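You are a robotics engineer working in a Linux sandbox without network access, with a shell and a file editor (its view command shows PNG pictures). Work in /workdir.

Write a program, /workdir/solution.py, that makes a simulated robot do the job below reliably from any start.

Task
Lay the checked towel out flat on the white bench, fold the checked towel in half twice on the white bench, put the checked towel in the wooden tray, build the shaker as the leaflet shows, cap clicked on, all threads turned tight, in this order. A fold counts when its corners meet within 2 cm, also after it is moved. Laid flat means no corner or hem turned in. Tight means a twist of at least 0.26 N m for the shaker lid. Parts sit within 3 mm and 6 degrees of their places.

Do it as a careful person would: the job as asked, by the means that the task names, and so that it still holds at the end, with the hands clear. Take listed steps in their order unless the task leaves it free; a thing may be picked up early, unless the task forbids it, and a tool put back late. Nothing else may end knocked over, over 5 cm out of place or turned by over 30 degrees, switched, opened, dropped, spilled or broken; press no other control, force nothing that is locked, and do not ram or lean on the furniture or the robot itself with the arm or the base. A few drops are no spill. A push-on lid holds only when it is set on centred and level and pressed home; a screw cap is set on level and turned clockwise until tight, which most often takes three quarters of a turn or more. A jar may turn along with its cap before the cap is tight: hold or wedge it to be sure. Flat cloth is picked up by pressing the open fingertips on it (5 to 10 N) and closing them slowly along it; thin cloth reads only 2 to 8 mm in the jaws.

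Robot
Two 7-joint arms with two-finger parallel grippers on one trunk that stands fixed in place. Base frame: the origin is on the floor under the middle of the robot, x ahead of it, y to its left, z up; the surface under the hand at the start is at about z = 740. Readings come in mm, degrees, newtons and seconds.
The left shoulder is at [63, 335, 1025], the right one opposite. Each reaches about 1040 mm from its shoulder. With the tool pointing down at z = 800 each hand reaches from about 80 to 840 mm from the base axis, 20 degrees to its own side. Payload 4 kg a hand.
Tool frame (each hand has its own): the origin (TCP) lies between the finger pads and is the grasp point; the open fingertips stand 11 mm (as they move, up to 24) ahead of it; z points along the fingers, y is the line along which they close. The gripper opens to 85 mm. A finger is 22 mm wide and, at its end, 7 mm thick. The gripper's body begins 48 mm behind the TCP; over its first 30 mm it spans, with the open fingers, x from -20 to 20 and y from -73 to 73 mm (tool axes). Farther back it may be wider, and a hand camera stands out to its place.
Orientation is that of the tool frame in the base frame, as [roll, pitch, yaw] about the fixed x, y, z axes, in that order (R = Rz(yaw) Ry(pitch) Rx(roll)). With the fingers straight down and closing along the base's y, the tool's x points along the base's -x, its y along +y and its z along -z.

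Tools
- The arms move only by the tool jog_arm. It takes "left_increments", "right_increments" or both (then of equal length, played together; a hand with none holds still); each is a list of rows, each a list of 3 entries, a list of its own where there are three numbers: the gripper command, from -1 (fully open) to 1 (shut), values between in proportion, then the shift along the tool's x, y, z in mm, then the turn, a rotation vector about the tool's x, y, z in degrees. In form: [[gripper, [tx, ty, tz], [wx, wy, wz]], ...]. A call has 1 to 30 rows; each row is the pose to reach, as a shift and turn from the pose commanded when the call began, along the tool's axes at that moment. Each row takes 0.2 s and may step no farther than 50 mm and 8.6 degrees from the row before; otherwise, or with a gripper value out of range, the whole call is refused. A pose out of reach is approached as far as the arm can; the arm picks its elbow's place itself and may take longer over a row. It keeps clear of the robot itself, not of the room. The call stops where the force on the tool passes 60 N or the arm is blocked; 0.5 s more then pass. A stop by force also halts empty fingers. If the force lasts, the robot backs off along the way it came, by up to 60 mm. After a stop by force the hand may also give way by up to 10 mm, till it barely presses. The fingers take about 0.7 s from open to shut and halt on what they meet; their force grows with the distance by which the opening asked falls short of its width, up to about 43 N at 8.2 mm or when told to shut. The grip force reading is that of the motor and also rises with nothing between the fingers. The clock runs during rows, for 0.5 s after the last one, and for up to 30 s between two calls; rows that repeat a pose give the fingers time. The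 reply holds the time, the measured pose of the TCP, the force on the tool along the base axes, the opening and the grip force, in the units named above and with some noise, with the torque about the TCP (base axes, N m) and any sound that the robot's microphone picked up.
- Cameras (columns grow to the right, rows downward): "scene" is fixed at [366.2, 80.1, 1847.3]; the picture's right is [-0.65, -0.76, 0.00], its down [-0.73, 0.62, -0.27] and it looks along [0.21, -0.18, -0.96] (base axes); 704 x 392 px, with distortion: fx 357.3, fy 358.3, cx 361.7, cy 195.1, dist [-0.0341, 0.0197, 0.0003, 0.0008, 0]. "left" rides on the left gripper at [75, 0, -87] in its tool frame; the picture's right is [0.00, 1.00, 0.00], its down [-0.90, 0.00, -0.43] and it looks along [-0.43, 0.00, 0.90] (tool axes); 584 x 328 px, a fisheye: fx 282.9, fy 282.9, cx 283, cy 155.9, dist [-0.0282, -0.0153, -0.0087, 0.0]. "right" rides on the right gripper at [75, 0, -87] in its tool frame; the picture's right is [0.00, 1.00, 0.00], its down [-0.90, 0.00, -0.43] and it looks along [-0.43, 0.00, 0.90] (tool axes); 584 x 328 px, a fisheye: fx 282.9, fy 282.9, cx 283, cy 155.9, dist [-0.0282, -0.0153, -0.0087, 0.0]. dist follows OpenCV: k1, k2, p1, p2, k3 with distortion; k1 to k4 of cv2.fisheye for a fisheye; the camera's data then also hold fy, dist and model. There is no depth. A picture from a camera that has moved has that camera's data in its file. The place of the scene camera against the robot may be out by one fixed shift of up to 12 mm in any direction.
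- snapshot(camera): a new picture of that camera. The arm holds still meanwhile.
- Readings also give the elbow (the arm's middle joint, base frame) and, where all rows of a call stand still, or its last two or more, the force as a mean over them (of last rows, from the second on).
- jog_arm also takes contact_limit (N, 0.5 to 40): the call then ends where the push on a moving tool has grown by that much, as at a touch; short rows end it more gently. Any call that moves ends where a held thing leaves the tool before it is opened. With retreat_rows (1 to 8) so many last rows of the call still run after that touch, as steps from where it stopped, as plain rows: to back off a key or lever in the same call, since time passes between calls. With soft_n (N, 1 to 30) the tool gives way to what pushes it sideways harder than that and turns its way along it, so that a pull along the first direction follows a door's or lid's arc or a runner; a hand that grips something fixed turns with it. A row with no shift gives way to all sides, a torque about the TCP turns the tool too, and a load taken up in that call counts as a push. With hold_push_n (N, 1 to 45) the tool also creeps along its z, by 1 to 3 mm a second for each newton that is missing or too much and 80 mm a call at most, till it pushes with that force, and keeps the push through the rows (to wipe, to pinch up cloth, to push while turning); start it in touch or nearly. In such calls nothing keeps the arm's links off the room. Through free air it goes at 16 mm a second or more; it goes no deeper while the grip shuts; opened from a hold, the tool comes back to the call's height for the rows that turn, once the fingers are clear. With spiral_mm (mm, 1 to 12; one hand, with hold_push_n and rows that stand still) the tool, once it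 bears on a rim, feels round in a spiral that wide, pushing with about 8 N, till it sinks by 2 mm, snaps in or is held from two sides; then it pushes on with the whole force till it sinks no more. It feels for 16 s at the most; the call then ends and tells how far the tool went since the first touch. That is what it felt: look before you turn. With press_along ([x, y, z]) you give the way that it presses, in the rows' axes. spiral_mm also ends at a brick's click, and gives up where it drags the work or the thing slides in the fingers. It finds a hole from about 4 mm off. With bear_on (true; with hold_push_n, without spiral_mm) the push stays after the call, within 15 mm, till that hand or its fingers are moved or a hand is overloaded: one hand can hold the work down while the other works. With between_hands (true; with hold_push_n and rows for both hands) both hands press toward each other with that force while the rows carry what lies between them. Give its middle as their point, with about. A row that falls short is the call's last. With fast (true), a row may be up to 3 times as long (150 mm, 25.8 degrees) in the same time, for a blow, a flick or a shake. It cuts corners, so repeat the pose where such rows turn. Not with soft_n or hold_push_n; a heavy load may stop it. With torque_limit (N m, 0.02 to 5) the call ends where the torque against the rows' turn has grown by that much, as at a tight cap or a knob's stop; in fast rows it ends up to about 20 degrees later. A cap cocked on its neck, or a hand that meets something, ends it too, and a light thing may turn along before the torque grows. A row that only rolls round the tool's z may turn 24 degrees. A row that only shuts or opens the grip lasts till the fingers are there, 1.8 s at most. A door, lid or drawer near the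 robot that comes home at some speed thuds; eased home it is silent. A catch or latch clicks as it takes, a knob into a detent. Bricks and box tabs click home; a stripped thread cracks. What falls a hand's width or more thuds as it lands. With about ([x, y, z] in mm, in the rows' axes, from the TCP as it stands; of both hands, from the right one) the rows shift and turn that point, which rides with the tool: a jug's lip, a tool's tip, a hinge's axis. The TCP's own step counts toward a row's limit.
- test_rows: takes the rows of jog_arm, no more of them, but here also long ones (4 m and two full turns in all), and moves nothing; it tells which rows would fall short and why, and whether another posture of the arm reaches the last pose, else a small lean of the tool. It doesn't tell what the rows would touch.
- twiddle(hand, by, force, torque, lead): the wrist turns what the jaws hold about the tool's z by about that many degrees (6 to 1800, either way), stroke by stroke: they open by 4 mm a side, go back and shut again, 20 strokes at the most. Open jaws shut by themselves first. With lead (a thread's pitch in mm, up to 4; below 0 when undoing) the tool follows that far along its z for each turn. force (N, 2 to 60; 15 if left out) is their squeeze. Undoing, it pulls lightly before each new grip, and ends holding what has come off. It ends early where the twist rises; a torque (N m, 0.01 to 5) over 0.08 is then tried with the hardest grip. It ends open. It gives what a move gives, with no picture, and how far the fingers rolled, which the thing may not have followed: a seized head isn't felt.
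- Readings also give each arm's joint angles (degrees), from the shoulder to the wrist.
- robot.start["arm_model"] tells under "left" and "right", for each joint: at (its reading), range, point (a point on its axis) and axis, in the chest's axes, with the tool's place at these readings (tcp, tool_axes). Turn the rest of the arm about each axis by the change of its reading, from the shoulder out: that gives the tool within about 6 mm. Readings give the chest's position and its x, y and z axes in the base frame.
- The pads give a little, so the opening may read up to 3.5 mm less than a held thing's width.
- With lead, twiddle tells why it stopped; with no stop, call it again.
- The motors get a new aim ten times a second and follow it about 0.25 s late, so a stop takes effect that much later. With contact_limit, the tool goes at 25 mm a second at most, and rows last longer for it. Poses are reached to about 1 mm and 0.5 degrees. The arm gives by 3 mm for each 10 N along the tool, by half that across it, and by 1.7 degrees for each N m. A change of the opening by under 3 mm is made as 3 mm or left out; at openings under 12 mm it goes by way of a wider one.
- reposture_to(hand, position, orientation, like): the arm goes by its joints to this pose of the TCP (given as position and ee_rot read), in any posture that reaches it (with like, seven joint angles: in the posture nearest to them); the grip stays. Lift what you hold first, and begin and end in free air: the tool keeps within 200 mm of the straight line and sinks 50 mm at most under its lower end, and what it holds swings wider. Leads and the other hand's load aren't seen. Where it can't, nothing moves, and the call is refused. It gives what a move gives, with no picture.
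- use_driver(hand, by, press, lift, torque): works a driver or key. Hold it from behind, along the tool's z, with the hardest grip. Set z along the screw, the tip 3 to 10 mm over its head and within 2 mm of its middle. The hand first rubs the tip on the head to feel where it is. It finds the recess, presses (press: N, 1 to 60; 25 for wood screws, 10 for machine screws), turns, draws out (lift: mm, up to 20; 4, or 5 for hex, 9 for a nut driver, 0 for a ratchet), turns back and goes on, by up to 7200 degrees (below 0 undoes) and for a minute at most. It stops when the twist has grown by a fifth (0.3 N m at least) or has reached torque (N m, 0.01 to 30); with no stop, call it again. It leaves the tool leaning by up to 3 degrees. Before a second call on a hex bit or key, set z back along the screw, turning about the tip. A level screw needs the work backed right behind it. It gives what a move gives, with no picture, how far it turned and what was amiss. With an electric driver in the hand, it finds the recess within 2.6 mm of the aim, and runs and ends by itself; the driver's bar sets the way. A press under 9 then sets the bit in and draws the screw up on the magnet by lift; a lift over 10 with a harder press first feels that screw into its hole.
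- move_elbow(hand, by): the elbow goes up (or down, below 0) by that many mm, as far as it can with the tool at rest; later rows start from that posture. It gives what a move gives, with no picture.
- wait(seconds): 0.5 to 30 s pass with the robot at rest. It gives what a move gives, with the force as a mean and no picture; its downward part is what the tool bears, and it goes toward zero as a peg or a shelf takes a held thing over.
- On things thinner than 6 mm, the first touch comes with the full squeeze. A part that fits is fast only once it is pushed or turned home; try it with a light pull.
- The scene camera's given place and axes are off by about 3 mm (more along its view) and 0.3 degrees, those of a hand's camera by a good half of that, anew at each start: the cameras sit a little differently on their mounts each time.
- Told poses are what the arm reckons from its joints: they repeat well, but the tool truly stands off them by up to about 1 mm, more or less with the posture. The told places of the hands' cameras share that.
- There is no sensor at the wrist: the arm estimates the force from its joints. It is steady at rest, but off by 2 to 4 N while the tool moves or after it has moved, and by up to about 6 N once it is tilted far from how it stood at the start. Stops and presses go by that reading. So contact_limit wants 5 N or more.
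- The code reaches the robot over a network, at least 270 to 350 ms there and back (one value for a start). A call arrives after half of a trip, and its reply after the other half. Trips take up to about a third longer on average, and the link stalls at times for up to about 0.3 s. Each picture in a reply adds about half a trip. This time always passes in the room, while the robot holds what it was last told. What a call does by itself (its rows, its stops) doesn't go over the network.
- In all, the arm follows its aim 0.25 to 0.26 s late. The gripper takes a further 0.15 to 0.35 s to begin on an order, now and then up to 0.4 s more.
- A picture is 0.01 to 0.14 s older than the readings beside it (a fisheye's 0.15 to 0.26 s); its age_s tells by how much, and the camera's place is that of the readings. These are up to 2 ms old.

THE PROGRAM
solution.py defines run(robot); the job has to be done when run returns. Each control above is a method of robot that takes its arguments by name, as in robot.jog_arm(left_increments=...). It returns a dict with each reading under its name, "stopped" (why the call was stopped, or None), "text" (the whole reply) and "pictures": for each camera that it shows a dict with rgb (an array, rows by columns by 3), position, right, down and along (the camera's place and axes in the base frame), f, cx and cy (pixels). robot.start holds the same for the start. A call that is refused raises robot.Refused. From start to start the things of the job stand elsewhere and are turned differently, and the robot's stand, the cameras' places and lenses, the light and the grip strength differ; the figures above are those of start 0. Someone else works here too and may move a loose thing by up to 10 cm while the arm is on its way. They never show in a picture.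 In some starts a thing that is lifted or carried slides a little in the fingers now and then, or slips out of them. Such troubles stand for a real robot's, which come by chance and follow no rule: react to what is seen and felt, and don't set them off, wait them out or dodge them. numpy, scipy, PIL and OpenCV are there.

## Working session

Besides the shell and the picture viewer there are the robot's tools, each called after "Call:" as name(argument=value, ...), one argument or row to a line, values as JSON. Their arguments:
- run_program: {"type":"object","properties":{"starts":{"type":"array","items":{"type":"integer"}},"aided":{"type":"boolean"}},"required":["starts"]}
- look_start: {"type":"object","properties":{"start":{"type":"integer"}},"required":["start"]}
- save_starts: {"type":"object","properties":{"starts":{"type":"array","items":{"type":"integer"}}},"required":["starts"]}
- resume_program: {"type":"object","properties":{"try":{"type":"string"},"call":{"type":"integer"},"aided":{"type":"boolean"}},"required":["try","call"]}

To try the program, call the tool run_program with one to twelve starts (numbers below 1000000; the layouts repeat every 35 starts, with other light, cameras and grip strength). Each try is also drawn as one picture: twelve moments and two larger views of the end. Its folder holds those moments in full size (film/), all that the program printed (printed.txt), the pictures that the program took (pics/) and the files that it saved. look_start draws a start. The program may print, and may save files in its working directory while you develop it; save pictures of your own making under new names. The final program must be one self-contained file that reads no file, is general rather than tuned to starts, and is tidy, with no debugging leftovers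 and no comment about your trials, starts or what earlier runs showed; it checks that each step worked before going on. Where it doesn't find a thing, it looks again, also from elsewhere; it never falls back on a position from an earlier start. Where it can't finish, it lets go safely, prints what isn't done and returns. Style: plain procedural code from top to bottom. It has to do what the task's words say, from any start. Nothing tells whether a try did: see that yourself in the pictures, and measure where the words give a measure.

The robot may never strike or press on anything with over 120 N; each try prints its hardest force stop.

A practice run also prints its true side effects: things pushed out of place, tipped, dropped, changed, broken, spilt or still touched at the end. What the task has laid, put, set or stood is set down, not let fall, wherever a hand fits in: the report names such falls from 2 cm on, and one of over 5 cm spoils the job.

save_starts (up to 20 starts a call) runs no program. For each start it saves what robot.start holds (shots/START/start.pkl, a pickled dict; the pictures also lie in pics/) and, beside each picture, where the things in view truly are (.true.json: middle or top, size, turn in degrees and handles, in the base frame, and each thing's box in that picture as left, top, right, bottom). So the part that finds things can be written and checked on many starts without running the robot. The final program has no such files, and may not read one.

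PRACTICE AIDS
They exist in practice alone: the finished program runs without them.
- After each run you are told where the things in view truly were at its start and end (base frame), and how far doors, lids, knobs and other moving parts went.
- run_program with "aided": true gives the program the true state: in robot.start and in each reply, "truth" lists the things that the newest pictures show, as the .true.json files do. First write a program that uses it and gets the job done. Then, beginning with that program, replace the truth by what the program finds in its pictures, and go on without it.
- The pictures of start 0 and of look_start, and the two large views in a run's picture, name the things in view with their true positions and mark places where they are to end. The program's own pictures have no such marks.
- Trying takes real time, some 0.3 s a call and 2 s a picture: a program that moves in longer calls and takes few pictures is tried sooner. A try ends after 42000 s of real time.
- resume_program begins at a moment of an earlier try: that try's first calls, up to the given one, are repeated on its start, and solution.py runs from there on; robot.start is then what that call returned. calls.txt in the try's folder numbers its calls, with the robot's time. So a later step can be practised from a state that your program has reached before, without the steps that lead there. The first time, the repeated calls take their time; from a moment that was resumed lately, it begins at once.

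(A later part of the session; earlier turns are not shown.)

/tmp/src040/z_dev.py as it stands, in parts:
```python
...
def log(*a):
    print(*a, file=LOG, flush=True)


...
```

Call:
run_program(
  starts=[1015,1016,1022,1029,1030,1036,1037,1038,1040,1042,1043,1047],
  aided=true,
)

```text
start 1015: the program ran to its end; ended at 628 s after 254 calls; force stops 0; side effects: none; picture: runs/040_start1015/film.png
truly, at the start (base frame, mm): checked towel middle [554.0, -120.0, 743.0], its own corners [[347.0, 43.0, 744.0], [586.0, -129.0, 743.0], [723.0, -298.0, 741.0], [488.0, -103.0, 742.0]], 57% lying open; white bench top [680.0, 210.0, 740.0], turned -90.0 degrees; linen tray top [576.0, 215.0, 746.0], turned -75.0 degrees; shaker bottle middle [656.0, -438.0, 823.0], turned -16.0 degrees; wire mixing ball middle [441.0, -326.0, 768.0], turned -88.0 degrees; strainer middle [531.0, -323.0, 767.0], turned -88.0 degrees; carry ring middle [533.0, -407.0, 752.0], turned -88.0 degrees; shaker lid middle [409.0, -460.0, 764.0], turned -154.0 degrees; spout cap middle [663.0, -356.0, 758.0], turned 114.0 degrees; grey draining board middle [533.0, -365.0, 746.0], turned -88.0 degrees; wooden tray middle [576.0, 215.0, 752.0], turned -75.0 degrees
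truly, at the end (base frame, mm): checked towel middle [587.0, 218.0, 752.0], its own corners [[471.0, 135.0, 747.0], [493.0, 141.0, 747.0], [495.0, 142.0, 749.0], [494.0, 142.0, 750.0]], 27% lying open; white bench top [680.0, 210.0, 740.0], turned -90.0 degrees; linen tray top [571.0, 232.0, 746.0], turned -75.0 degrees; shaker bottle middle [581.0, -105.0, 815.0], turned -15.0 degrees; carry ring middle [594.0, -106.0, 868.0], turned -97.0 degrees; shaker lid middle [581.0, -105.0, 893.0], turned -157.0 degrees; spout cap middle [581.0, -105.0, 906.0], turned 113.0 degrees; wooden tray middle [571.0, 232.0, 752.0], turned -75.0 degrees; grey draining board middle [533.0, -364.0, 746.0], turned -88.0 degrees; shaker leaflet middle [896.0, -166.0, 873.0], turned -96.0 degrees; pink t-shirt middle [521.0, 483.0, 773.0], its own corners (two of the hem, then the upper outer ends) [[516.0, 485.0, 768.0], [520.0, 457.0, 741.0], [539.0, 532.0, 741.0], [565.0, 384.0, 741.0]], the middle of its top edge [593.0, 473.0, 742.0], 18% lying open

start 1016: the program ran to its end; ended at 648 s after 258 calls; force stops 0; side effects: none; picture: runs/040_start1016/film.png
truly, at the start (base frame, mm): checked towel middle [604.0, -120.0, 743.0], its own corners [[397.0, 43.0, 744.0], [636.0, -129.0, 743.0], [773.0, -298.0, 741.0], [538.0, -103.0, 742.0]], 57% lying open; white bench top [730.0, 210.0, 740.0], turned -90.0 degrees; linen tray top [608.0, 223.0, 746.0], turned -98.0 degrees; shaker bottle middle [650.0, -398.0, 823.0], turned -90.0 degrees; wire mixing ball middle [470.0, -318.0, 768.0], turned -90.0 degrees; strainer middle [560.0, -318.0, 767.0], turned -90.0 degrees; carry ring middle [558.0, -402.0, 752.0], turned -90.0 degrees; shaker lid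 middle [446.0, -442.0, 765.0], turned -126.0 degrees; spout cap middle [748.0, -433.0, 750.0], turned 161.0 degrees; grey draining board middle [560.0, -360.0, 746.0], turned -90.0 degrees; wooden tray middle [608.0, 223.0, 752.0], turned -98.0 degrees
truly, at the end (base frame, mm): checked towel middle [607.0, 204.0, 750.0], its own corners [[481.0, 169.0, 756.0], [489.0, 155.0, 747.0], [487.0, 156.0, 749.0], [487.0, 149.0, 749.0]], 28% lying open; white bench top [730.0, 210.0, 740.0], turned -90.0 degrees; linen tray top [608.0, 223.0, 746.0], turned -98.0 degrees; shaker bottle middle [581.0, -98.0, 815.0], turned -100.0 degrees; carry ring middle [594.0, -99.0, 868.0], turned -99.0 degrees; shaker lid middle [581.0, -98.0, 893.0], turned -155.0 degrees; spout cap middle [581.0, -98.0, 906.0], turned 161.0 degrees; wooden tray middle [608.0, 223.0, 752.0], turned -98.0 degrees; grey draining board middle [562.0, -390.0, 746.0], turned -89.0 degrees; shaker leaflet middle [938.0, -220.0, 873.0], turned -84.0 degrees; pink t-shirt middle [571.0, 483.0, 773.0], its own corners (two of the hem, then the upper outer ends) [[566.0, 484.0, 768.0], [570.0, 457.0, 741.0], [589.0, 532.0, 741.0], [615.0, 384.0, 741.0]], the middle of its top edge [643.0, 473.0, 742.0], 18% lying open

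start 1022: the program ran to its end; ended at 645 s after 263 calls; force stops 0; side effects: none; picture: runs/040_start1022/film.png
truly, at the start (base frame, mm): checked towel middle [554.0, -120.0, 743.0], its own corners [[347.0, 43.0, 744.0], [586.0, -129.0, 743.0], [723.0, -298.0, 741.0], [488.0, -103.0, 742.0]], 57% lying open; white bench top [680.0, 210.0, 740.0], turned -90.0 degrees; linen tray top [652.0, 212.0, 746.0], turned -116.0 degrees; shaker bottle middle [618.0, -390.0, 823.0], turned -174.0 degrees; wire mixing ball middle [386.0, -332.0, 767.0], turned -121.0 degrees; strainer middle [503.0, -319.0, 767.0], turned -91.0 degrees; carry ring middle [500.0, -403.0, 752.0], turned -91.0 degrees; shaker lid middle [404.0, -402.0, 767.0], turned -91.0 degrees; spout cap middle [588.0, -320.0, 758.0], turned -91.0 degrees; grey draining board middle [502.0, -361.0, 746.0], turned -91.0 degrees; wooden tray middle [652.0, 212.0, 752.0], turned -116.0 degrees
truly, at the end (base frame, mm): checked towel middle [650.0, 214.0, 750.0], its own corners [[519.0, 212.0, 751.0], [521.0, 196.0, 747.0], [524.0, 195.0, 749.0], [520.0, 198.0, 751.0]], 28% lying open; white bench top [680.0, 210.0, 740.0], turned -90.0 degrees; linen tray top [658.0, 225.0, 746.0], turned -116.0 degrees; shaker bottle middle [581.0, -100.0, 815.0], turned -174.0 degrees; carry ring middle [595.0, -100.0, 868.0], turned -90.0 degrees; shaker lid middle [581.0, -100.0, 893.0], turned -115.0 degrees; spout cap middle [581.0, -100.0, 906.0], turned -90.0 degrees; wooden tray middle [658.0, 225.0, 752.0], turned -116.0 degrees; shaker leaflet middle [874.0, -230.0, 873.0], turned -92.0 degrees; grey draining board middle [502.0, -365.0, 746.0], turned -90.0 degrees; pink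 t-shirt middle [522.0, 483.0, 773.0], its own corners (two of the hem, then the upper outer ends) [[516.0, 485.0, 768.0], [520.0, 457.0, 741.0], [539.0, 532.0, 741.0], [565.0, 384.0, 741.0]], the middle of its top edge [593.0, 473.0, 742.0], 17% lying open

start 1029: the program ran to its end; ended at 603 s after 236 calls; force stops 0; side effects: none; picture: runs/040_start1029/film.png
truly, at the start (base frame, mm): checked towel middle [504.0, -120.0, 743.0], its own corners [[297.0, 43.0, 744.0], [536.0, -129.0, 743.0], [673.0, -298.0, 741.0], [438.0, -103.0, 742.0]], 57% lying open; white bench top [630.0, 210.0, 740.0], turned -90.0 degrees; linen tray top [490.0, 222.0, 746.0], turned -84.0 degrees; shaker bottle middle [681.0, -453.0, 815.0], turned 141.0 degrees; wire mixing ball middle [370.0, -318.0, 768.0], turned -90.0 degrees; strainer middle [460.0, -318.0, 767.0], turned -90.0 degrees; carry ring middle [693.0, -360.0, 744.0], turned 85.0 degrees; shaker lid middle [309.0, -379.0, 764.0], turned -1.0 degrees; spout cap middle [363.0, -466.0, 750.0], turned 48.0 degrees; grey draining board middle [460.0, -360.0, 746.0], turned -90.0 degrees; wooden tray middle [490.0, 222.0, 752.0], turned -84.0 degrees
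truly, at the end (base frame, mm): checked towel middle [487.0, 199.0, 752.0], its own corners [[367.0, 131.0, 750.0], [387.0, 123.0, 747.0], [392.0, 123.0, 749.0], [388.0, 126.0, 758.0]], 28% lying open; white bench top [630.0, 210.0, 740.0], turned -90.0 degrees; linen tray top [490.0, 222.0, 746.0], turned -84.0 degrees; shaker bottle middle [529.0, -98.0, 815.0], turned 140.0 degrees; carry ring middle [516.0, -96.0, 868.0], turned 81.0 degrees; shaker lid middle [529.0, -98.0, 893.0], turned -3.0 degrees; spout cap middle [529.0, -98.0, 906.0], turned 42.0 degrees; wooden tray middle [490.0, 222.0, 752.0], turned -84.0 degrees; grey draining board middle [460.0, -360.0, 746.0], turned -90.0 degrees; shaker leaflet middle [861.0, -235.0, 873.0], turned -88.0 degrees; pink t-shirt middle [471.0, 483.0, 773.0], its own corners (two of the hem, then the upper outer ends) [[466.0, 485.0, 768.0], [470.0, 457.0, 741.0], [489.0, 532.0, 741.0], [515.0, 384.0, 741.0]], the middle of its top edge [543.0, 473.0, 742.0], 18% lying open

start 1030: the program ran to its end; ended at 665 s after 270 calls; force stops 0; side effects: none; picture: runs/040_start1030/film.png
truly, at the start (base frame, mm): checked towel middle [604.0, -170.0, 743.0], its own corners [[397.0, -7.0, 744.0], [636.0, -179.0, 743.0], [773.0, -348.0, 741.0], [538.0, -153.0, 742.0]], 57% lying open; white bench top [730.0, 160.0, 740.0], turned -90.0 degrees; linen tray top [640.0, 185.0, 746.0], turned -77.0 degrees; shaker bottle middle [650.0, -448.0, 823.0], turned -90.0 degrees; wire mixing ball middle [756.0, -411.0, 759.0], turned -92.0 degrees; strainer middle [560.0, -368.0, 767.0], turned -90.0 degrees; carry ring middle [558.0, -452.0, 752.0], turned -90.0 degrees; shaker lid middle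 [444.0, -499.0, 764.0], turned -94.0 degrees; spout cap middle [645.0, -368.0, 758.0], turned -90.0 degrees; wooden tray middle [640.0, 185.0, 752.0], turned -77.0 degrees; grey draining board middle [560.0, -410.0, 746.0], turned -90.0 degrees
truly, at the end (base frame, mm): checked towel middle [640.0, 163.0, 750.0], its own corners [[544.0, 76.0, 751.0], [551.0, 72.0, 747.0], [551.0, 69.0, 749.0], [550.0, 68.0, 750.0]], 27% lying open; white bench top [730.0, 160.0, 740.0], turned -90.0 degrees; linen tray top [640.0, 185.0, 746.0], turned -77.0 degrees; shaker bottle middle [581.0, -148.0, 815.0], turned -98.0 degrees; carry ring middle [594.0, -150.0, 868.0], turned -97.0 degrees; shaker lid middle [581.0, -148.0, 893.0], turned -108.0 degrees; spout cap middle [581.0, -148.0, 906.0], turned -90.0 degrees; wooden tray middle [640.0, 185.0, 752.0], turned -77.0 degrees; grey draining board middle [560.0, -410.0, 746.0], turned -90.0 degrees; shaker leaflet middle [924.0, -274.0, 873.0], turned -90.0 degrees; pink t-shirt middle [571.0, 433.0, 773.0], its own corners (two of the hem, then the upper outer ends) [[566.0, 434.0, 768.0], [570.0, 407.0, 741.0], [589.0, 482.0, 741.0], [615.0, 334.0, 741.0]], the middle of its top edge [643.0, 423.0, 742.0], 18% lying open

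start 1036: the program ran to its end; ended at 664 s after 266 calls; force stops 0; side effects: none; picture: runs/040_start1036/film.png
truly, at the start (base frame, mm): checked towel middle [554.0, -170.0, 743.0], its own corners [[347.0, -7.0, 744.0], [586.0, -179.0, 743.0], [723.0, -348.0, 741.0], [488.0, -153.0, 742.0]], 57% lying open; white bench top [680.0, 160.0, 740.0], turned -90.0 degrees; linen tray top [576.0, 113.0, 746.0], turned -93.0 degrees; shaker bottle middle [696.0, -445.0, 815.0], turned -160.0 degrees; wire mixing ball middle [454.0, -475.0, 767.0], turned 165.0 degrees; strainer middle [489.0, -384.0, 767.0], turned -89.0 degrees; carry ring middle [381.0, -471.0, 752.0], turned -3.0 degrees; shaker lid middle [591.0, -458.0, 767.0], turned -96.0 degrees; spout cap middle [517.0, -518.0, 754.0], turned -173.0 degrees; grey draining board middle [490.0, -426.0, 746.0], turned -89.0 degrees; wooden tray middle [576.0, 113.0, 752.0], turned -93.0 degrees
truly, at the end (base frame, mm): checked towel middle [582.0, 128.0, 753.0], its own corners [[471.0, 66.0, 751.0], [466.0, 75.0, 747.0], [466.0, 68.0, 748.0], [477.0, 71.0, 750.0]], 26% lying open; white bench top [680.0, 160.0, 740.0], turned -90.0 degrees; linen tray top [578.0, 148.0, 746.0], turned -93.0 degrees; shaker bottle middle [581.0, -149.0, 815.0], turned -160.0 degrees; carry ring middle [593.0, -145.0, 868.0], turned -68.0 degrees; shaker lid middle [581.0, -149.0, 893.0], turned -103.0 degrees; spout cap middle [581.0, -149.0, 906.0], turned -180.0 degrees; wooden tray middle [578.0, 148.0, 752.0], turned -93.0 degrees; shaker leaflet middle [882.0, -268.0, 873.0], turned -98.0 degrees; grey draining board middle [490.0, -426.0, 746.0], turned -89.0 degrees; pink t-shirt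 middle [521.0, 433.0, 773.0], its own corners (two of the hem, then the upper outer ends) [[516.0, 434.0, 768.0], [520.0, 407.0, 741.0], [539.0, 482.0, 741.0], [565.0, 334.0, 741.0]], the middle of its top edge [593.0, 423.0, 742.0], 18% lying open

start 1037: the program ran to its end; ended at 627 s after 245 calls; force stops 0; side effects: none; picture: runs/040_start1037/film.png
truly, at the start (base frame, mm): checked towel middle [562.0, -138.0, 743.0], its own corners [[353.0, 22.0, 744.0], [594.0, -147.0, 743.0], [734.0, -314.0, 741.0], [496.0, -122.0, 742.0]], 58% lying open; white bench top [680.0, 160.0, 740.0], turned -90.0 degrees; linen tray top [575.0, 164.0, 746.0], turned -91.0 degrees; shaker bottle middle [600.0, -448.0, 823.0], turned -90.0 degrees; wire mixing ball middle [420.0, -368.0, 768.0], turned -90.0 degrees; strainer middle [705.0, -408.0, 759.0], turned 55.0 degrees; carry ring middle [508.0, -452.0, 752.0], turned -90.0 degrees; shaker lid middle [389.0, -451.0, 767.0], turned -157.0 degrees; spout cap middle [474.0, -383.0, 758.0], turned -126.0 degrees; grey draining board middle [510.0, -410.0, 746.0], turned -90.0 degrees; wooden tray middle [575.0, 164.0, 752.0], turned -91.0 degrees
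truly, at the end (base frame, mm): checked towel middle [573.0, 166.0, 750.0], its own corners [[457.0, 110.0, 752.0], [459.0, 106.0, 747.0], [460.0, 106.0, 749.0], [461.0, 97.0, 749.0]], 27% lying open; white bench top [680.0, 160.0, 740.0], turned -90.0 degrees; linen tray top [576.0, 182.0, 746.0], turned -92.0 degrees; shaker bottle middle [578.0, -121.0, 815.0], turned -91.0 degrees; carry ring middle [592.0, -119.0, 868.0], turned -78.0 degrees; shaker lid middle [578.0, -121.0, 893.0], turned -155.0 degrees; spout cap middle [578.0, -121.0, 906.0], turned -113.0 degrees; wooden tray middle [576.0, 182.0, 752.0], turned -92.0 degrees; grey draining board middle [510.0, -410.0, 746.0], turned -90.0 degrees; shaker leaflet middle [916.0, -253.0, 873.0], turned -90.0 degrees; pink t-shirt middle [521.0, 433.0, 773.0], its own corners (two of the hem, then the upper outer ends) [[516.0, 434.0, 768.0], [520.0, 407.0, 741.0], [539.0, 482.0, 741.0], [565.0, 334.0, 741.0]], the middle of its top edge [593.0, 423.0, 742.0], 18% lying open

start 1038: the program ran to its end; ended at 637 s after 246 calls; force stops 0; side effects: none; picture: runs/040_start1038/film.png
truly, at the start (base frame, mm): checked towel middle [554.0, -220.0, 743.0], its own corners [[347.0, -57.0, 744.0], [586.0, -229.0, 743.0], [723.0, -398.0, 741.0], [488.0, -203.0, 742.0]], 57% lying open; white bench top [680.0, 110.0, 740.0], turned -90.0 degrees; linen tray top [622.0, 133.0, 746.0], turned -85.0 degrees; shaker bottle middle [633.0, -518.0, 823.0], turned -33.0 degrees; wire mixing ball middle [420.0, -418.0, 768.0], turned -90.0 degrees; strainer middle [510.0, -418.0, 767.0], turned -90.0 degrees; carry ring middle [529.0, -534.0, 752.0], turned -139.0 degrees; shaker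 lid middle [416.0, -530.0, 767.0], turned -168.0 degrees; spout cap middle [348.0, -431.0, 750.0], turned -140.0 degrees; wooden tray middle [622.0, 133.0, 752.0], turned -85.0 degrees; grey draining board middle [510.0, -460.0, 746.0], turned -90.0 degrees; pink t-shirt middle [521.0, 383.0, 773.0], its own corners (two of the hem, then the upper outer ends) [[516.0, 385.0, 768.0], [520.0, 357.0, 741.0], [539.0, 432.0, 741.0], [565.0, 284.0, 741.0]], the middle of its top edge [593.0, 373.0, 742.0], 18% lying open
truly, at the end (base frame, mm): checked towel middle [609.0, 108.0, 752.0], its own corners [[520.0, 17.0, 769.0], [509.0, 23.0, 747.0], [518.0, 20.0, 752.0], [525.0, 13.0, 772.0]], 26% lying open; white bench top [680.0, 110.0, 740.0], turned -90.0 degrees; linen tray top [622.0, 133.0, 746.0], turned -85.0 degrees; shaker bottle middle [579.0, -199.0, 815.0], turned -40.0 degrees; carry ring middle [590.0, -208.0, 868.0], turned -127.0 degrees; shaker lid middle [579.0, -199.0, 893.0], turned -179.0 degrees; spout cap middle [579.0, -199.0, 906.0], turned -143.0 degrees; wooden tray middle [622.0, 133.0, 752.0], turned -85.0 degrees; grey draining board middle [510.0, -459.0, 746.0], turned -90.0 degrees; shaker leaflet middle [909.0, -329.0, 873.0], turned -91.0 degrees; pink t-shirt middle [521.0, 383.0, 773.0], its own corners (two of the hem, then the upper outer ends) [[516.0, 385.0, 768.0], [520.0, 357.0, 741.0], [539.0, 432.0, 741.0], [565.0, 284.0, 741.0]], the middle of its top edge [593.0, 373.0, 742.0], 18% lying open

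start 1040: the program ran to its end; ended at 642 s after 250 calls; force stops 0; side effects: none; picture: runs/040_start1040/film.png
truly, at the start (base frame, mm): checked towel middle [604.0, -170.0, 743.0], its own corners [[397.0, -7.0, 744.0], [636.0, -179.0, 743.0], [773.0, -348.0, 741.0], [538.0, -153.0, 742.0]], 57% lying open; white bench top [730.0, 160.0, 740.0], turned -90.0 degrees; linen tray top [691.0, 117.0, 746.0], turned -90.0 degrees; shaker bottle middle [661.0, -399.0, 823.0], turned -93.0 degrees; wire mixing ball middle [474.0, -396.0, 767.0], turned 52.0 degrees; strainer middle [560.0, -368.0, 767.0], turned -90.0 degrees; carry ring middle [558.0, -452.0, 752.0], turned -90.0 degrees; shaker lid middle [435.0, -493.0, 764.0], turned -42.0 degrees; spout cap middle [767.0, -429.0, 750.0], turned 146.0 degrees; grey draining board middle [560.0, -410.0, 746.0], turned -90.0 degrees
truly, at the end (base frame, mm): checked towel middle [698.0, 125.0, 752.0], its own corners [[586.0, 66.0, 752.0], [590.0, 54.0, 747.0], [591.0, 53.0, 748.0], [590.0, 69.0, 750.0]], 26% lying open; white bench top [730.0, 160.0, 740.0], turned -90.0 degrees; linen tray top [691.0, 153.0, 746.0], turned -90.0 degrees; shaker bottle middle [580.0, -148.0, 815.0], turned -100.0 degrees; carry ring middle [593.0, -152.0, 868.0], turned -100.0 degrees; shaker lid middle [580.0, -148.0, 893.0], turned -50.0 degrees; spout cap middle [580.0, -148.0, 906.0], turned 144.0 degrees; wooden tray middle [691.0, 153.0, 752.0], turned -90.0 degrees; grey draining board middle [560.0, -409.0, 746.0], turned -90.0 degrees; shaker leaflet middle [934.0, -297.0, 873.0], turned -94.0 degrees; pink t-shirt middle [571.0, 433.0, 773.0], its own corners (two of the hem,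 then the upper outer ends) [[566.0, 434.0, 768.0], [570.0, 407.0, 741.0], [589.0, 482.0, 741.0], [615.0, 334.0, 741.0]], the middle of its top edge [643.0, 423.0, 742.0], 18% lying open

start 1042: the program ran to its end; ended at 681 s after 285 calls; force stops 0; side effects: none; picture: runs/040_start1042/film.png
truly, at the start (base frame, mm): checked towel middle [604.0, -70.0, 743.0], its own corners [[397.0, 93.0, 744.0], [636.0, -79.0, 743.0], [773.0, -248.0, 741.0], [538.0, -53.0, 742.0]], 57% lying open; white bench top [730.0, 260.0, 740.0], turned -90.0 degrees; linen tray top [641.0, 288.0, 746.0], turned -82.0 degrees; shaker bottle middle [646.0, -350.0, 823.0], turned -88.0 degrees; wire mixing ball middle [464.0, -275.0, 768.0], turned -88.0 degrees; strainer middle [554.0, -272.0, 767.0], turned -88.0 degrees; carry ring middle [555.0, -356.0, 752.0], turned -88.0 degrees; shaker lid middle [404.0, -349.0, 764.0], turned 65.0 degrees; spout cap middle [828.0, -359.0, 750.0], turned -16.0 degrees; grey draining board middle [555.0, -314.0, 746.0], turned -88.0 degrees
truly, at the end (base frame, mm): checked towel middle [394.0, -21.0, 708.0], its own corners [[351.0, -69.0, 601.0], [376.0, -97.0, 626.0], [374.0, -100.0, 629.0], [367.0, -101.0, 621.0]], 15% lying open; white bench top [730.0, 260.0, 740.0], turned -90.0 degrees; linen tray top [641.0, 288.0, 746.0], turned -82.0 degrees; shaker bottle middle [581.0, -50.0, 815.0], turned -89.0 degrees; wire mixing ball middle [586.0, -53.0, 764.0], turned -89.0 degrees; strainer middle [581.0, -50.0, 887.0], turned -90.0 degrees; carry ring middle [595.0, -50.0, 868.0], turned -87.0 degrees; shaker lid middle [581.0, -50.0, 893.0], turned 63.0 degrees; spout cap middle [581.0, -50.0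, 906.0], turned -15.0 degrees; wooden tray middle [641.0, 288.0, 752.0], turned -82.0 degrees; grey draining board middle [555.0, -314.0, 746.0], turned -88.0 degrees; shaker leaflet middle [946.0, -88.0, 873.0], turned -92.0 degrees; pink t-shirt middle [571.0, 533.0, 773.0], its own corners (two of the hem, then the upper outer ends) [[566.0, 534.0, 768.0], [570.0, 507.0, 741.0], [589.0, 582.0, 741.0], [615.0, 434.0, 741.0]], the middle of its top edge [643.0, 523.0, 742.0], 18% lying open
TROUBLE the fingers did not catch all the layers

start 1043: the program ran to its end; ended at 994 s after 271 calls; force stops 0; side effects: shaker sieve on the floor; picture: runs/040_start1043/film.png
truly, at the start (base frame, mm): checked towel middle [554.0, -170.0, 743.0], its own corners [[347.0, -7.0, 744.0], [586.0, -179.0, 743.0], [723.0, -348.0, 741.0], [488.0, -153.0, 742.0]], 57% lying open; white bench top [680.0, 160.0, 740.0], turned -90.0 degrees; linen tray top [634.0, 162.0, 746.0], turned -85.0 degrees; shaker bottle middle [642.0, -491.0, 823.0], turned -156.0 degrees; wire mixing ball middle [435.0, -371.0, 768.0], turned -93.0 degrees; strainer middle [525.0, -376.0, 767.0], turned -93.0 degrees; carry ring middle [534.0, -471.0, 752.0], turned -151.0 degrees; shaker lid middle [423.0, -454.0, 767.0], turned -93.0 degrees; spout cap middle [635.0, -402.0, 758.0], turned -159.0 degrees; grey draining board middle [523.0, -418.0, 746.0], turned -93.0 degrees
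truly, at the end (base frame, mm): checked towel middle [646.0, 149.0, 756.0], its own corners [[521.0, 73.0, 749.0], [685.0, 172.0, 747.0], [536.0, 60.0, 747.0], [528.0, 78.0, 748.0]], 25% lying open; white bench top [680.0, 160.0, 740.0], turned -90.0 degrees; linen tray top [634.0, 162.0, 746.0], turned -85.0 degrees; shaker bottle middle [580.0, -146.0, 815.0], turned -159.0 degrees; strainer middle [45.0, -169.0, 64.0], turned 117.0 degrees; carry ring middle [597.0, -154.0, 871.0], turned -119.0 degrees; shaker lid middle [575.0, -151.0, 893.0], turned 57.0 degrees; spout cap middle [635.0, -402.0, 758.0], turned -159.0 degrees; wooden tray middle [634.0, 162.0, 752.0], turned -85.0 degrees; shaker leaflet middle [886.0, -196.0, 873.0], turned -93.0 degrees; grey draining board middle [523.0, -418.0, 746.0], turned -94.0 degrees
EXC <run_path>.Trouble: the lid was not found

start 1047: the program ran to its end; ended at 604 s after 234 calls; force stops 0; side effects: none; picture: runs/040_start1047/film.png
truly, at the start (base frame, mm): checked towel middle [604.0, -70.0, 743.0], its own corners [[397.0, 93.0, 744.0], [636.0, -79.0, 743.0], [773.0, -248.0, 741.0], [538.0, -53.0, 742.0]], 57% lying open; white bench top [730.0, 260.0, 740.0], turned -90.0 degrees; linen tray top [579.0, 275.0, 746.0], turned -90.0 degrees; shaker bottle middle [646.0, -355.0, 823.0], turned -89.0 degrees; wire mixing ball middle [764.0, -311.0, 759.0], turned -144.0 degrees; strainer middle [554.0, -277.0, 767.0], turned -89.0 degrees; carry ring middle [525.0, -375.0, 752.0], turned -179.0 degrees; shaker lid middle [419.0, -389.0, 764.0], turned 117.0 degrees; spout cap middle [494.0, -285.0, 758.0], turned -5.0 degrees; grey draining board middle [555.0, -319.0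, 746.0], turned -89.0 degrees
truly, at the end (base frame, mm): checked towel middle [578.0, 261.0, 751.0], its own corners [[489.0, 187.0, 755.0], [469.0, 196.0, 747.0], [471.0, 187.0, 747.0], [469.0, 207.0, 751.0]], 27% lying open; white bench top [730.0, 260.0, 740.0], turned -90.0 degrees; linen tray top [579.0, 275.0, 746.0], turned -90.0 degrees; shaker bottle middle [581.0, -50.0, 815.0], turned -89.0 degrees; carry ring middle [593.0, -56.0, 868.0], turned -119.0 degrees; shaker lid middle [581.0, -50.0, 893.0], turned 114.0 degrees; spout cap middle [581.0, -50.0, 906.0], turned -2.0 degrees; wooden tray middle [579.0, 275.0, 752.0], turned -90.0 degrees; grey draining board middle [555.0, -319.0, 746.0], turned -89.0 degrees; shaker leaflet middle [942.0, -125.0, 873.0], turned -90.0 degrees; pink t-shirt middle [571.0, 533.0, 773.0], its own corners (two of the hem, then the upper outer ends) [[566.0, 534.0, 768.0], [570.0, 507.0, 741.0], [589.0, 582.0, 741.0], [615.0, 434.0, 741.0]], the middle of its top edge [643.0, 523.0, 742.0], 18% lying open
```

```bash
cd /workdir; cat > /tmp/s1.py <<'EOF'
import sys,re,glob,ast,numpy as np,itertools
N=sys.argv[1]
tags=sys.argv[2].split(',') if len(sys.argv)>2 else ['f1','c shut','f2 top','f2 laid','f2 open','packet','t pushed','t pinched','t hang','t laid','end']
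for d in sorted(glob.glob(f'/workdir/runs/{N}_*')):
    L=open(d+'/log.txt').read().split('\n')
    e=[l for l in L if '>> scene' in l][0]
    print('==',d[-4:],e[12:45],' '.join(l.strip()[3:].split(' [')[0] for l in L if re.search('>> (overhang|short|skew|scoop)',l)))
    last={}
    for l in L:
        m=re.match(r'\s+TW (.*?) (\d+) (\[\[.*\]\])',l)
        if m and m[1] in tags and (m[1] not in last or m[1] in('t pushed','f2 top')): last[m[1]]=np.array(ast.literal_eval(m[3]))
    for t in tags:
        if t in last:
            c=last[t]; mx=max(np.linalg.norm(a-b) for a,b in itertools.combinations(c,2))
            print(f'   {t:10s}',f'max {mx:4.0f}','B',c[1].tolist(),' rel C',(c[2]-c[1]).tolist(),'D',(c[3]-c[1]).tolist(),'A',(c[0]-c[1]).tolist())
EOF
python3 /tmp/s1.py 040 "f2 laid,f2 open,packet,t pushed,t pinched,t hang,t laid,end"
```

```text
== 1015  [ 540. -102.] 329.6 [779, 811] ( overhang 2.4 scoop 2.7 skew 50 overhang 2.7 overhang 1.9 short -12 overhang 4.1
   f2 laid    max   56 B [322, -116, 741]  rel C [0, -5, 2] D [27, 15, 47] A [25, 17, 45]
   f2 open    max   11 B [321, -114, 741]  rel C [0, -4, 2] D [11, -1, 3] A [7, 3, 3]
   packet     max   11 B [321, -114, 741]  rel C [0, -4, 2] D [11, -1, 3] A [7, 3, 3]
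   t pushed   max   23 B [310, -117, 733]  rel C [0, -1, 2] D [0, -1, 4] A [-13, -5, -14]
   t pinched  max   29 B [315, -115, 754]  rel C [0, -1, 0] D [-3, -4, 3] A [-22, -5, 18]
   t hang     max   29 B [726, 256, 1039]  rel C [1, -1, -1] D [2, -3, 3] A [-1, -5, 28]
   t laid     max   28 B [501, 149, 765]  rel C [1, -2, -1] D [0, -4, 2] A [-15, -10, 21]
   end        max   25 B [493, 141, 747]  rel C [2, 1, 2] D [1, 1, 3] A [-22, -6, 0]
== 1016  [587. -96.] 380.3 [828, 803] (ar overhang 2.3 scoop 8.1 scoop 3.7 skew 39 overhang 4.4
   f2 laid    max   52 B [389, -130, 741]  rel C [-5, 0, 2] D [7, 22, 47] A [7, 24, 46]
   f2 open    max   20 B [390, -134, 741]  rel C [-5, 0, 2] D [-1, -1, 3] A [-2, 11, 16]
   packet     max   20 B [390, -134, 741]  rel C [-5, 0, 2] D [-1, -1, 3] A [-2, 11, 16]
   t pushed   max   20 B [372, -132, 741]  rel C [-5, 0, 1] D [-2, -3, 2] A [-3, 11, 16]
   t pinched  max   28 B [367, -129, 752]  rel C [-4, -1, 5] D [1, -9, 14] A [4, 12, 25]
   t hang     max   22 B [751, 162, 1038]  rel C [-2, 0, 6] D [8, -9, 11] A [9, 10, 18]
   t laid     max   28 B [498, 158, 765]  rel C [-3, 0, 4] D [0, -7, 10] A [11, 11, 23]
   end        max   22 B [489, 155, 747]  rel C [-2, 1, 2] D [-2, -6, 2] A [-8, 14, 9]
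== 1022  [539. -97.] 330.5 [763, 780] (ar overhang 2.5 scoop 4.0 skew 42 short 1 overhang 4.8
   f2 laid    max   49 B [335, -133, 741]  rel C [0, -1, 2] D [6, 25, 41] A [4, 25, 42]
   f2 open    max   19 B [335, -133, 741]  rel C [0, -1, 2] D [-5, 5, 4] A [-4, 14, 12]
   packet     max   19 B [335, -133, 741]  rel C [0, -1, 2] D [-5, 5, 4] A [-4, 14, 12]
   t pushed   max   18 B [317, -130, 741]  rel C [0, -1, 1] D [-5, 5, 4] A [-6, 16, 5]
   t pinched  max   25 B [315, -127, 754]  rel C [-1, -2, 3] D [1, 2, 16] A [-2, 13, 21]
   t hang     max   24 B [773, 127, 1035]  rel C [4, -4, 5] D [8, -1, 14] A [8, 9, 21]
   t laid     max   25 B [532, 196, 765]  rel C [-1, -1, 5] D [9, 0, 18] A [7, 11, 21]
   end        max   18 B [521, 196, 747]  rel C [3, -1, 2] D [-1, 2, 4] A [-2, 16, 4]
== 1029  [489. -95.] 278.6 [756, 748] (ar overhang 2.9 scoop 3.1 skew 43 overhang 5.3
   f2 laid    max   48 B [279, -113, 741]  rel C [2, -2, 1] D [13, 23, 36] A [13, 21, 41]
   f2 open    max   17 B [279, -113, 741]  rel C [2, -2, 1] D [1, 4, 2] A [1, 14, 6]
   packet     max   17 B [279, -113, 741]  rel C [2, -2, 1] D [1, 4, 2] A [1, 14, 6]
   t pushed   max   18 B [259, -118, 739]  rel C [2, -2, 1] D [1, 4, 3] A [0, 14, 8]
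   t pinched  max   16 B [266, -117, 758]  rel C [0, -1, 2] D [4, 5, 13] A [3, 10, -2]
   t hang     max   16 B [639, 197, 1046]  rel C [1, -1, 1] D [13, 5, 8] A [2, 8, 0]
   t laid     max   17 B [394, 128, 764]  rel C [1, -1, 0] D [6, 4, 15] A [-6, 7, 7]
   end        max   26 B [387, 123, 747]  rel C [5, 0, 2] D [1, 3, 11] A [-20, 8, 3]
== 1030  [ 589. -147.] 382.5 [812, 803] ( overhang 2.5 scoop 2.5 skew 47 short 20 short -1 overhang 4.0
   f2 laid    max   46 B [383, -178, 741]  rel C [-4, -3, 2] D [5, 21, 39] A [4, 21, 41]
   f2 open    max   13 B [383, -178, 741]  rel C [-4, -3, 2] D [-4, 5, 3] A [-5, 10, 4]
   packet     max   13 B [383, -178, 741]  rel C [-4, -3, 2] D [-4, 5, 3] A [-5, 10, 4]
   t pushed   max   13 B [361, -183, 736]  rel C [-4, -3, 1] D [-5, 4, 2] A [-6, 10, 3]
   t pinched  max   21 B [365, -181, 760]  rel C [-3, -3, 8] D [3, -3, 19] A [0, 4, 21]
   t hang     max   20 B [794, 181, 1053]  rel C [0, -1, 8] D [9, 3, 15] A [6, 9, 17]
   t laid     max   21 B [565, 78, 773]  rel C [-3, -3, 7] D [6, 0, 17] A [2, 6, 20]
   end        max   10 B [551, 72, 747]  rel C [0, -3, 2] D [-1, -4, 3] A [-7, 4, 4]
== 1036  [ 540. -148.] 332.5 [764, 805] ( overhang 2.7 scoop 3.3 skew 49 overhang 2.7 overhang 5.1
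   f2 laid    max   66 B [323, -153, 741]  rel C [0, -9, 1] D [25, 12, 48] A [31, 14, 55]
   f2 open    max   17 B [322, -152, 741]  rel C [0, -9, 1] D [14, 0, 3] A [15, -3, 3]
   packet     max   17 B [322, -152, 741]  rel C [0, -9, 1] D [14, 0, 3] A [15, -3, 3]
   t pushed   max   17 B [316, -152, 741]  rel C [1, -8, 0] D [16, -5, 3] A [9, -8, 4]
   t pinched  max   15 B [325, -150, 760]  rel C [-3, -8, 4] D [4, -7, -2] A [-2, -12, 8]
   t hang     max   14 B [733, 111, 1044]  rel C [0, -9, 3] D [4, -8, -5] A [2, -13, 5]
   t laid     max   14 B [479, 79, 770]  rel C [0, -9, 3] D [5, -7, -4] A [0, -13, 6]
   end        max   12 B [466, 75, 747]  rel C [0, -7, 1] D [11, -4, 3] A [5, -9, 4]
== 1037  [ 550. -119.] 330.4 [809, 809] ( overhang 2.5 scoop 4.0 skew 39 short 10 short 0 overhang 4.7
   f2 laid    max   47 B [332, -144, 741]  rel C [0, 0, 2] D [11, 11, 43] A [10, 12, 44]
   f2 open    max   12 B [332, -144, 741]  rel C [0, -1, 2] D [1, -8, 2] A [-1, 3, 5]
   packet     max   12 B [332, -144, 741]  rel C [0, -1, 2] D [1, -8, 2] A [-1, 3, 5]
   t pushed   max   13 B [312, -145, 732]  rel C [-2, -2, 7] D [-1, -9, 9] A [-4, 2, 10]
   t pinched  max   11 B [318, -144, 763]  rel C [0, -2, 2] D [0, -9, 4] A [0, 1, 9]
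   t hang     max   11 B [728, 148, 1049]  rel C [1, -2, 2] D [2, -10, 4] A [3, 1, 7]
   t laid     max   12 B [478, 109, 776]  rel C [0, -2, 2] D [0, -10, 4] A [1, 1, 8]
   end        max   14 B [459, 106, 747]  rel C [1, 0, 2] D [2, -9, 2] A [-2, 4, 5]
== 1038  [ 541. -199.] 331.9 [801, 809] ( overhang 2.4 scoop 2.4 skew 34 short 18 short 2 overhang 4.4
   f2 laid    max   70 B [342, -220, 741]  rel C [-2, 1, 3] D [20, 21, 59] A [18, 33, 59]
   f2 open    max   13 B [342, -220, 741]  rel C [-2, 1, 1] D [3, -11, 2] A [4, -4, 5]
   packet     max   13 B [342, -220, 741]  rel C [-2, 1, 1] D [3, -11, 2] A [4, -4, 5]
   t pushed   max   19 B [316, -238, 727]  rel C [-7, -2, 9] D [-1, -14, 13] A [-1, -7, 15]
   t pinched  max   33 B [307, -231, 745]  rel C [8, -6, 21] D [12, -20, 20] A [15, -14, 26]
   t hang     max   45 B [749, 102, 1040]  rel C [25, -13, 17] D [29, -27, 16] A [36, -20, 19]
   t laid     max   50 B [513, 34, 756]  rel C [15, -11, 18] D [23, -22, 23] A [34, -12, 35]
   end        max   31 B [509, 23, 747]  rel C [9, -3, 5] D [16, -10, 25] A [11, -6, 22]
== 1040  [ 588. -148.] 379.7 [823, 847] ( overhang 2.3 scoop 2.7 skew 56 overhang 4.7
   f2 laid    max   57 B [367, -177, 738]  rel C [-2, -3, 4] D [11, 26, 47] A [16, 26, 48]
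   f2 open    max   22 B [367, -178, 739]  rel C [-1, -2, 2] D [-2, 18, 5] A [-1, 19, 7]
   packet     max   22 B [367, -178, 739]  rel C [-1, -2, 2] D [-2, 18, 5] A [-1, 19, 7]
   t pushed   max   22 B [367, -178, 739]  rel C [-1, -2, 2] D [-2, 18, 5] A [-1, 19, 7]
   t pinched  max   21 B [364, -175, 747]  rel C [2, -4, 9] D [2, 13, 15] A [-1, 9, 19]
   t hang     max   33 B [818, 119, 1030]  rel C [8, -11, 4] D [23, -1, 17] A [22, -4, 24]
   t laid     max   23 B [592, 59, 758]  rel C [4, -3, 8] D [5, 12, 12] A [4, 8, 21]
   end        max   16 B [590, 54, 747]  rel C [1, -1, 1] D [0, 15, 3] A [-4, 12, 5]
== 1042  [590. -49.] 382.3 [833, 841] (ar overhang 2.4 scoop 2.4 skew 56 short 42 short 1 overhang 12.3 short 6 short -4 overhang 7.3 overhang 2.9 short 0 overhang 2.4
   f2 laid    max   59 B [371, -82, 739]  rel C [-2, -5, 1] D [7, 32, 44] A [9, 33, 45]
   f2 open    max   21 B [368, -79, 741]  rel C [-1, -4, 1] D [0, 13, 4] A [4, 11, 15]
   packet     max   21 B [368, -79, 741]  rel C [-1, -4, 1] D [0, 13, 4] A [4, 11, 15]
   t pushed   max   33 B [371, -84, 653]  rel C [-2, -2, 4] D [-8, -4, -1] A [-16, 22, -13]
   end        max   48 B [376, -97, 626]  rel C [-2, -3, 3] D [-9, -4, -5] A [-25, 28, -25]
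== 1043  [ 537. -146.] 328.5 [771, 788] ( overhang 2.5 scoop 3.2 skew 45 overhang 2.2 overhang 4.7
   f2 laid    max   47 B [333, -179, 741]  rel C [-3, -1, 2] D [2, 21, 41] A [1, 23, 41]
   f2 open    max   19 B [332, -178, 741]  rel C [-2, -1, 2] D [-6, 10, 4] A [-7, 17, 4]
   packet     max   19 B [332, -178, 741]  rel C [-2, -1, 2] D [-6, 10, 4] A [-7, 17, 4]
   t pushed   max   24 B [322, -182, 741]  rel C [-3, 0, 1] D [-11, 20, 2] A [-20, 13, 2]
   t pinched  max   32 B [315, -183, 741]  rel C [-2, 1, 8] D [-2, 20, 22] A [-1, 8, 31]
   t hang     max  239 B [799, 184, 827]  rel C [-33, -51, 216] D [-18, -38, 226] A [-16, -48, 234]
   t laid     max  184 B [685, 172, 747]  rel C [-146, -111, 12] D [-145, -94, 27] A [-141, -104, 38]
   end        max  192 B [685, 172, 747]  rel C [-149, -112, 0] D [-157, -94, 1] A [-164, -99, 2]
== 1047  [589. -47.] 381.8 [833, 833] (ar overhang 2.3 scoop 2.3 skew 60 overhang 4.8
   f2 laid    max   62 B [362, -70, 740]  rel C [0, -10, 1] D [13, 25, 45] A [20, 23, 50]
   f2 open    max   21 B [363, -69, 739]  rel C [-1, -11, 1] D [0, 10, 4] A [5, 5, 7]
   packet     max   21 B [363, -69, 739]  rel C [-1, -11, 1] D [0, 10, 4] A [5, 5, 7]
   t pushed   max   21 B [363, -69, 739]  rel C [-1, -11, 0] D [0, 10, 4] A [5, 5, 7]
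   t pinched  max   29 B [366, -67, 756]  rel C [-2, -10, 2] D [3, 6, 12] A [17, -16, -1]
   t hang     max   29 B [727, 244, 1044]  rel C [3, -11, 4] D [10, 7, 8] A [17, -14, -10]
   t laid     max   27 B [479, 200, 768]  rel C [0, -10, 3] D [4, 8, 10] A [23, -10, 3]
   end        max   29 B [469, 196, 747]  rel C [2, -9, 0] D [0, 11, 4] A [20, -9, 8]
```

```bash
cd /workdir; cat /tmp/h1.py; python3 /tmp/h1.py 040 packet 4
```

```text
import sys;sys.path.insert(0,'/workdir')
from ov2 import *
# ortho views at a tag with true corners
n=int(sys.argv[1]);tags=sys.argv[2].split(',');ims=[]
want=list(map(int,sys.argv[4].split(','))) if len(sys.argv)>4 else None
for r in runs(n):
    if want and st(r) not in want: continue
    S=shots(r)
    for t in tags:
        k=[d for d in S if d['tag']==t and 'T' in d]
        if not k: continue
        d=k[0];c=np.array(d['T'])[:,:2].mean(0)+[110,70]
        ims.append(ortho([d],c,150,750,0.8,label=f"{st(r)} {t}"))
sheet(ims,int(sys.argv[3]))
```

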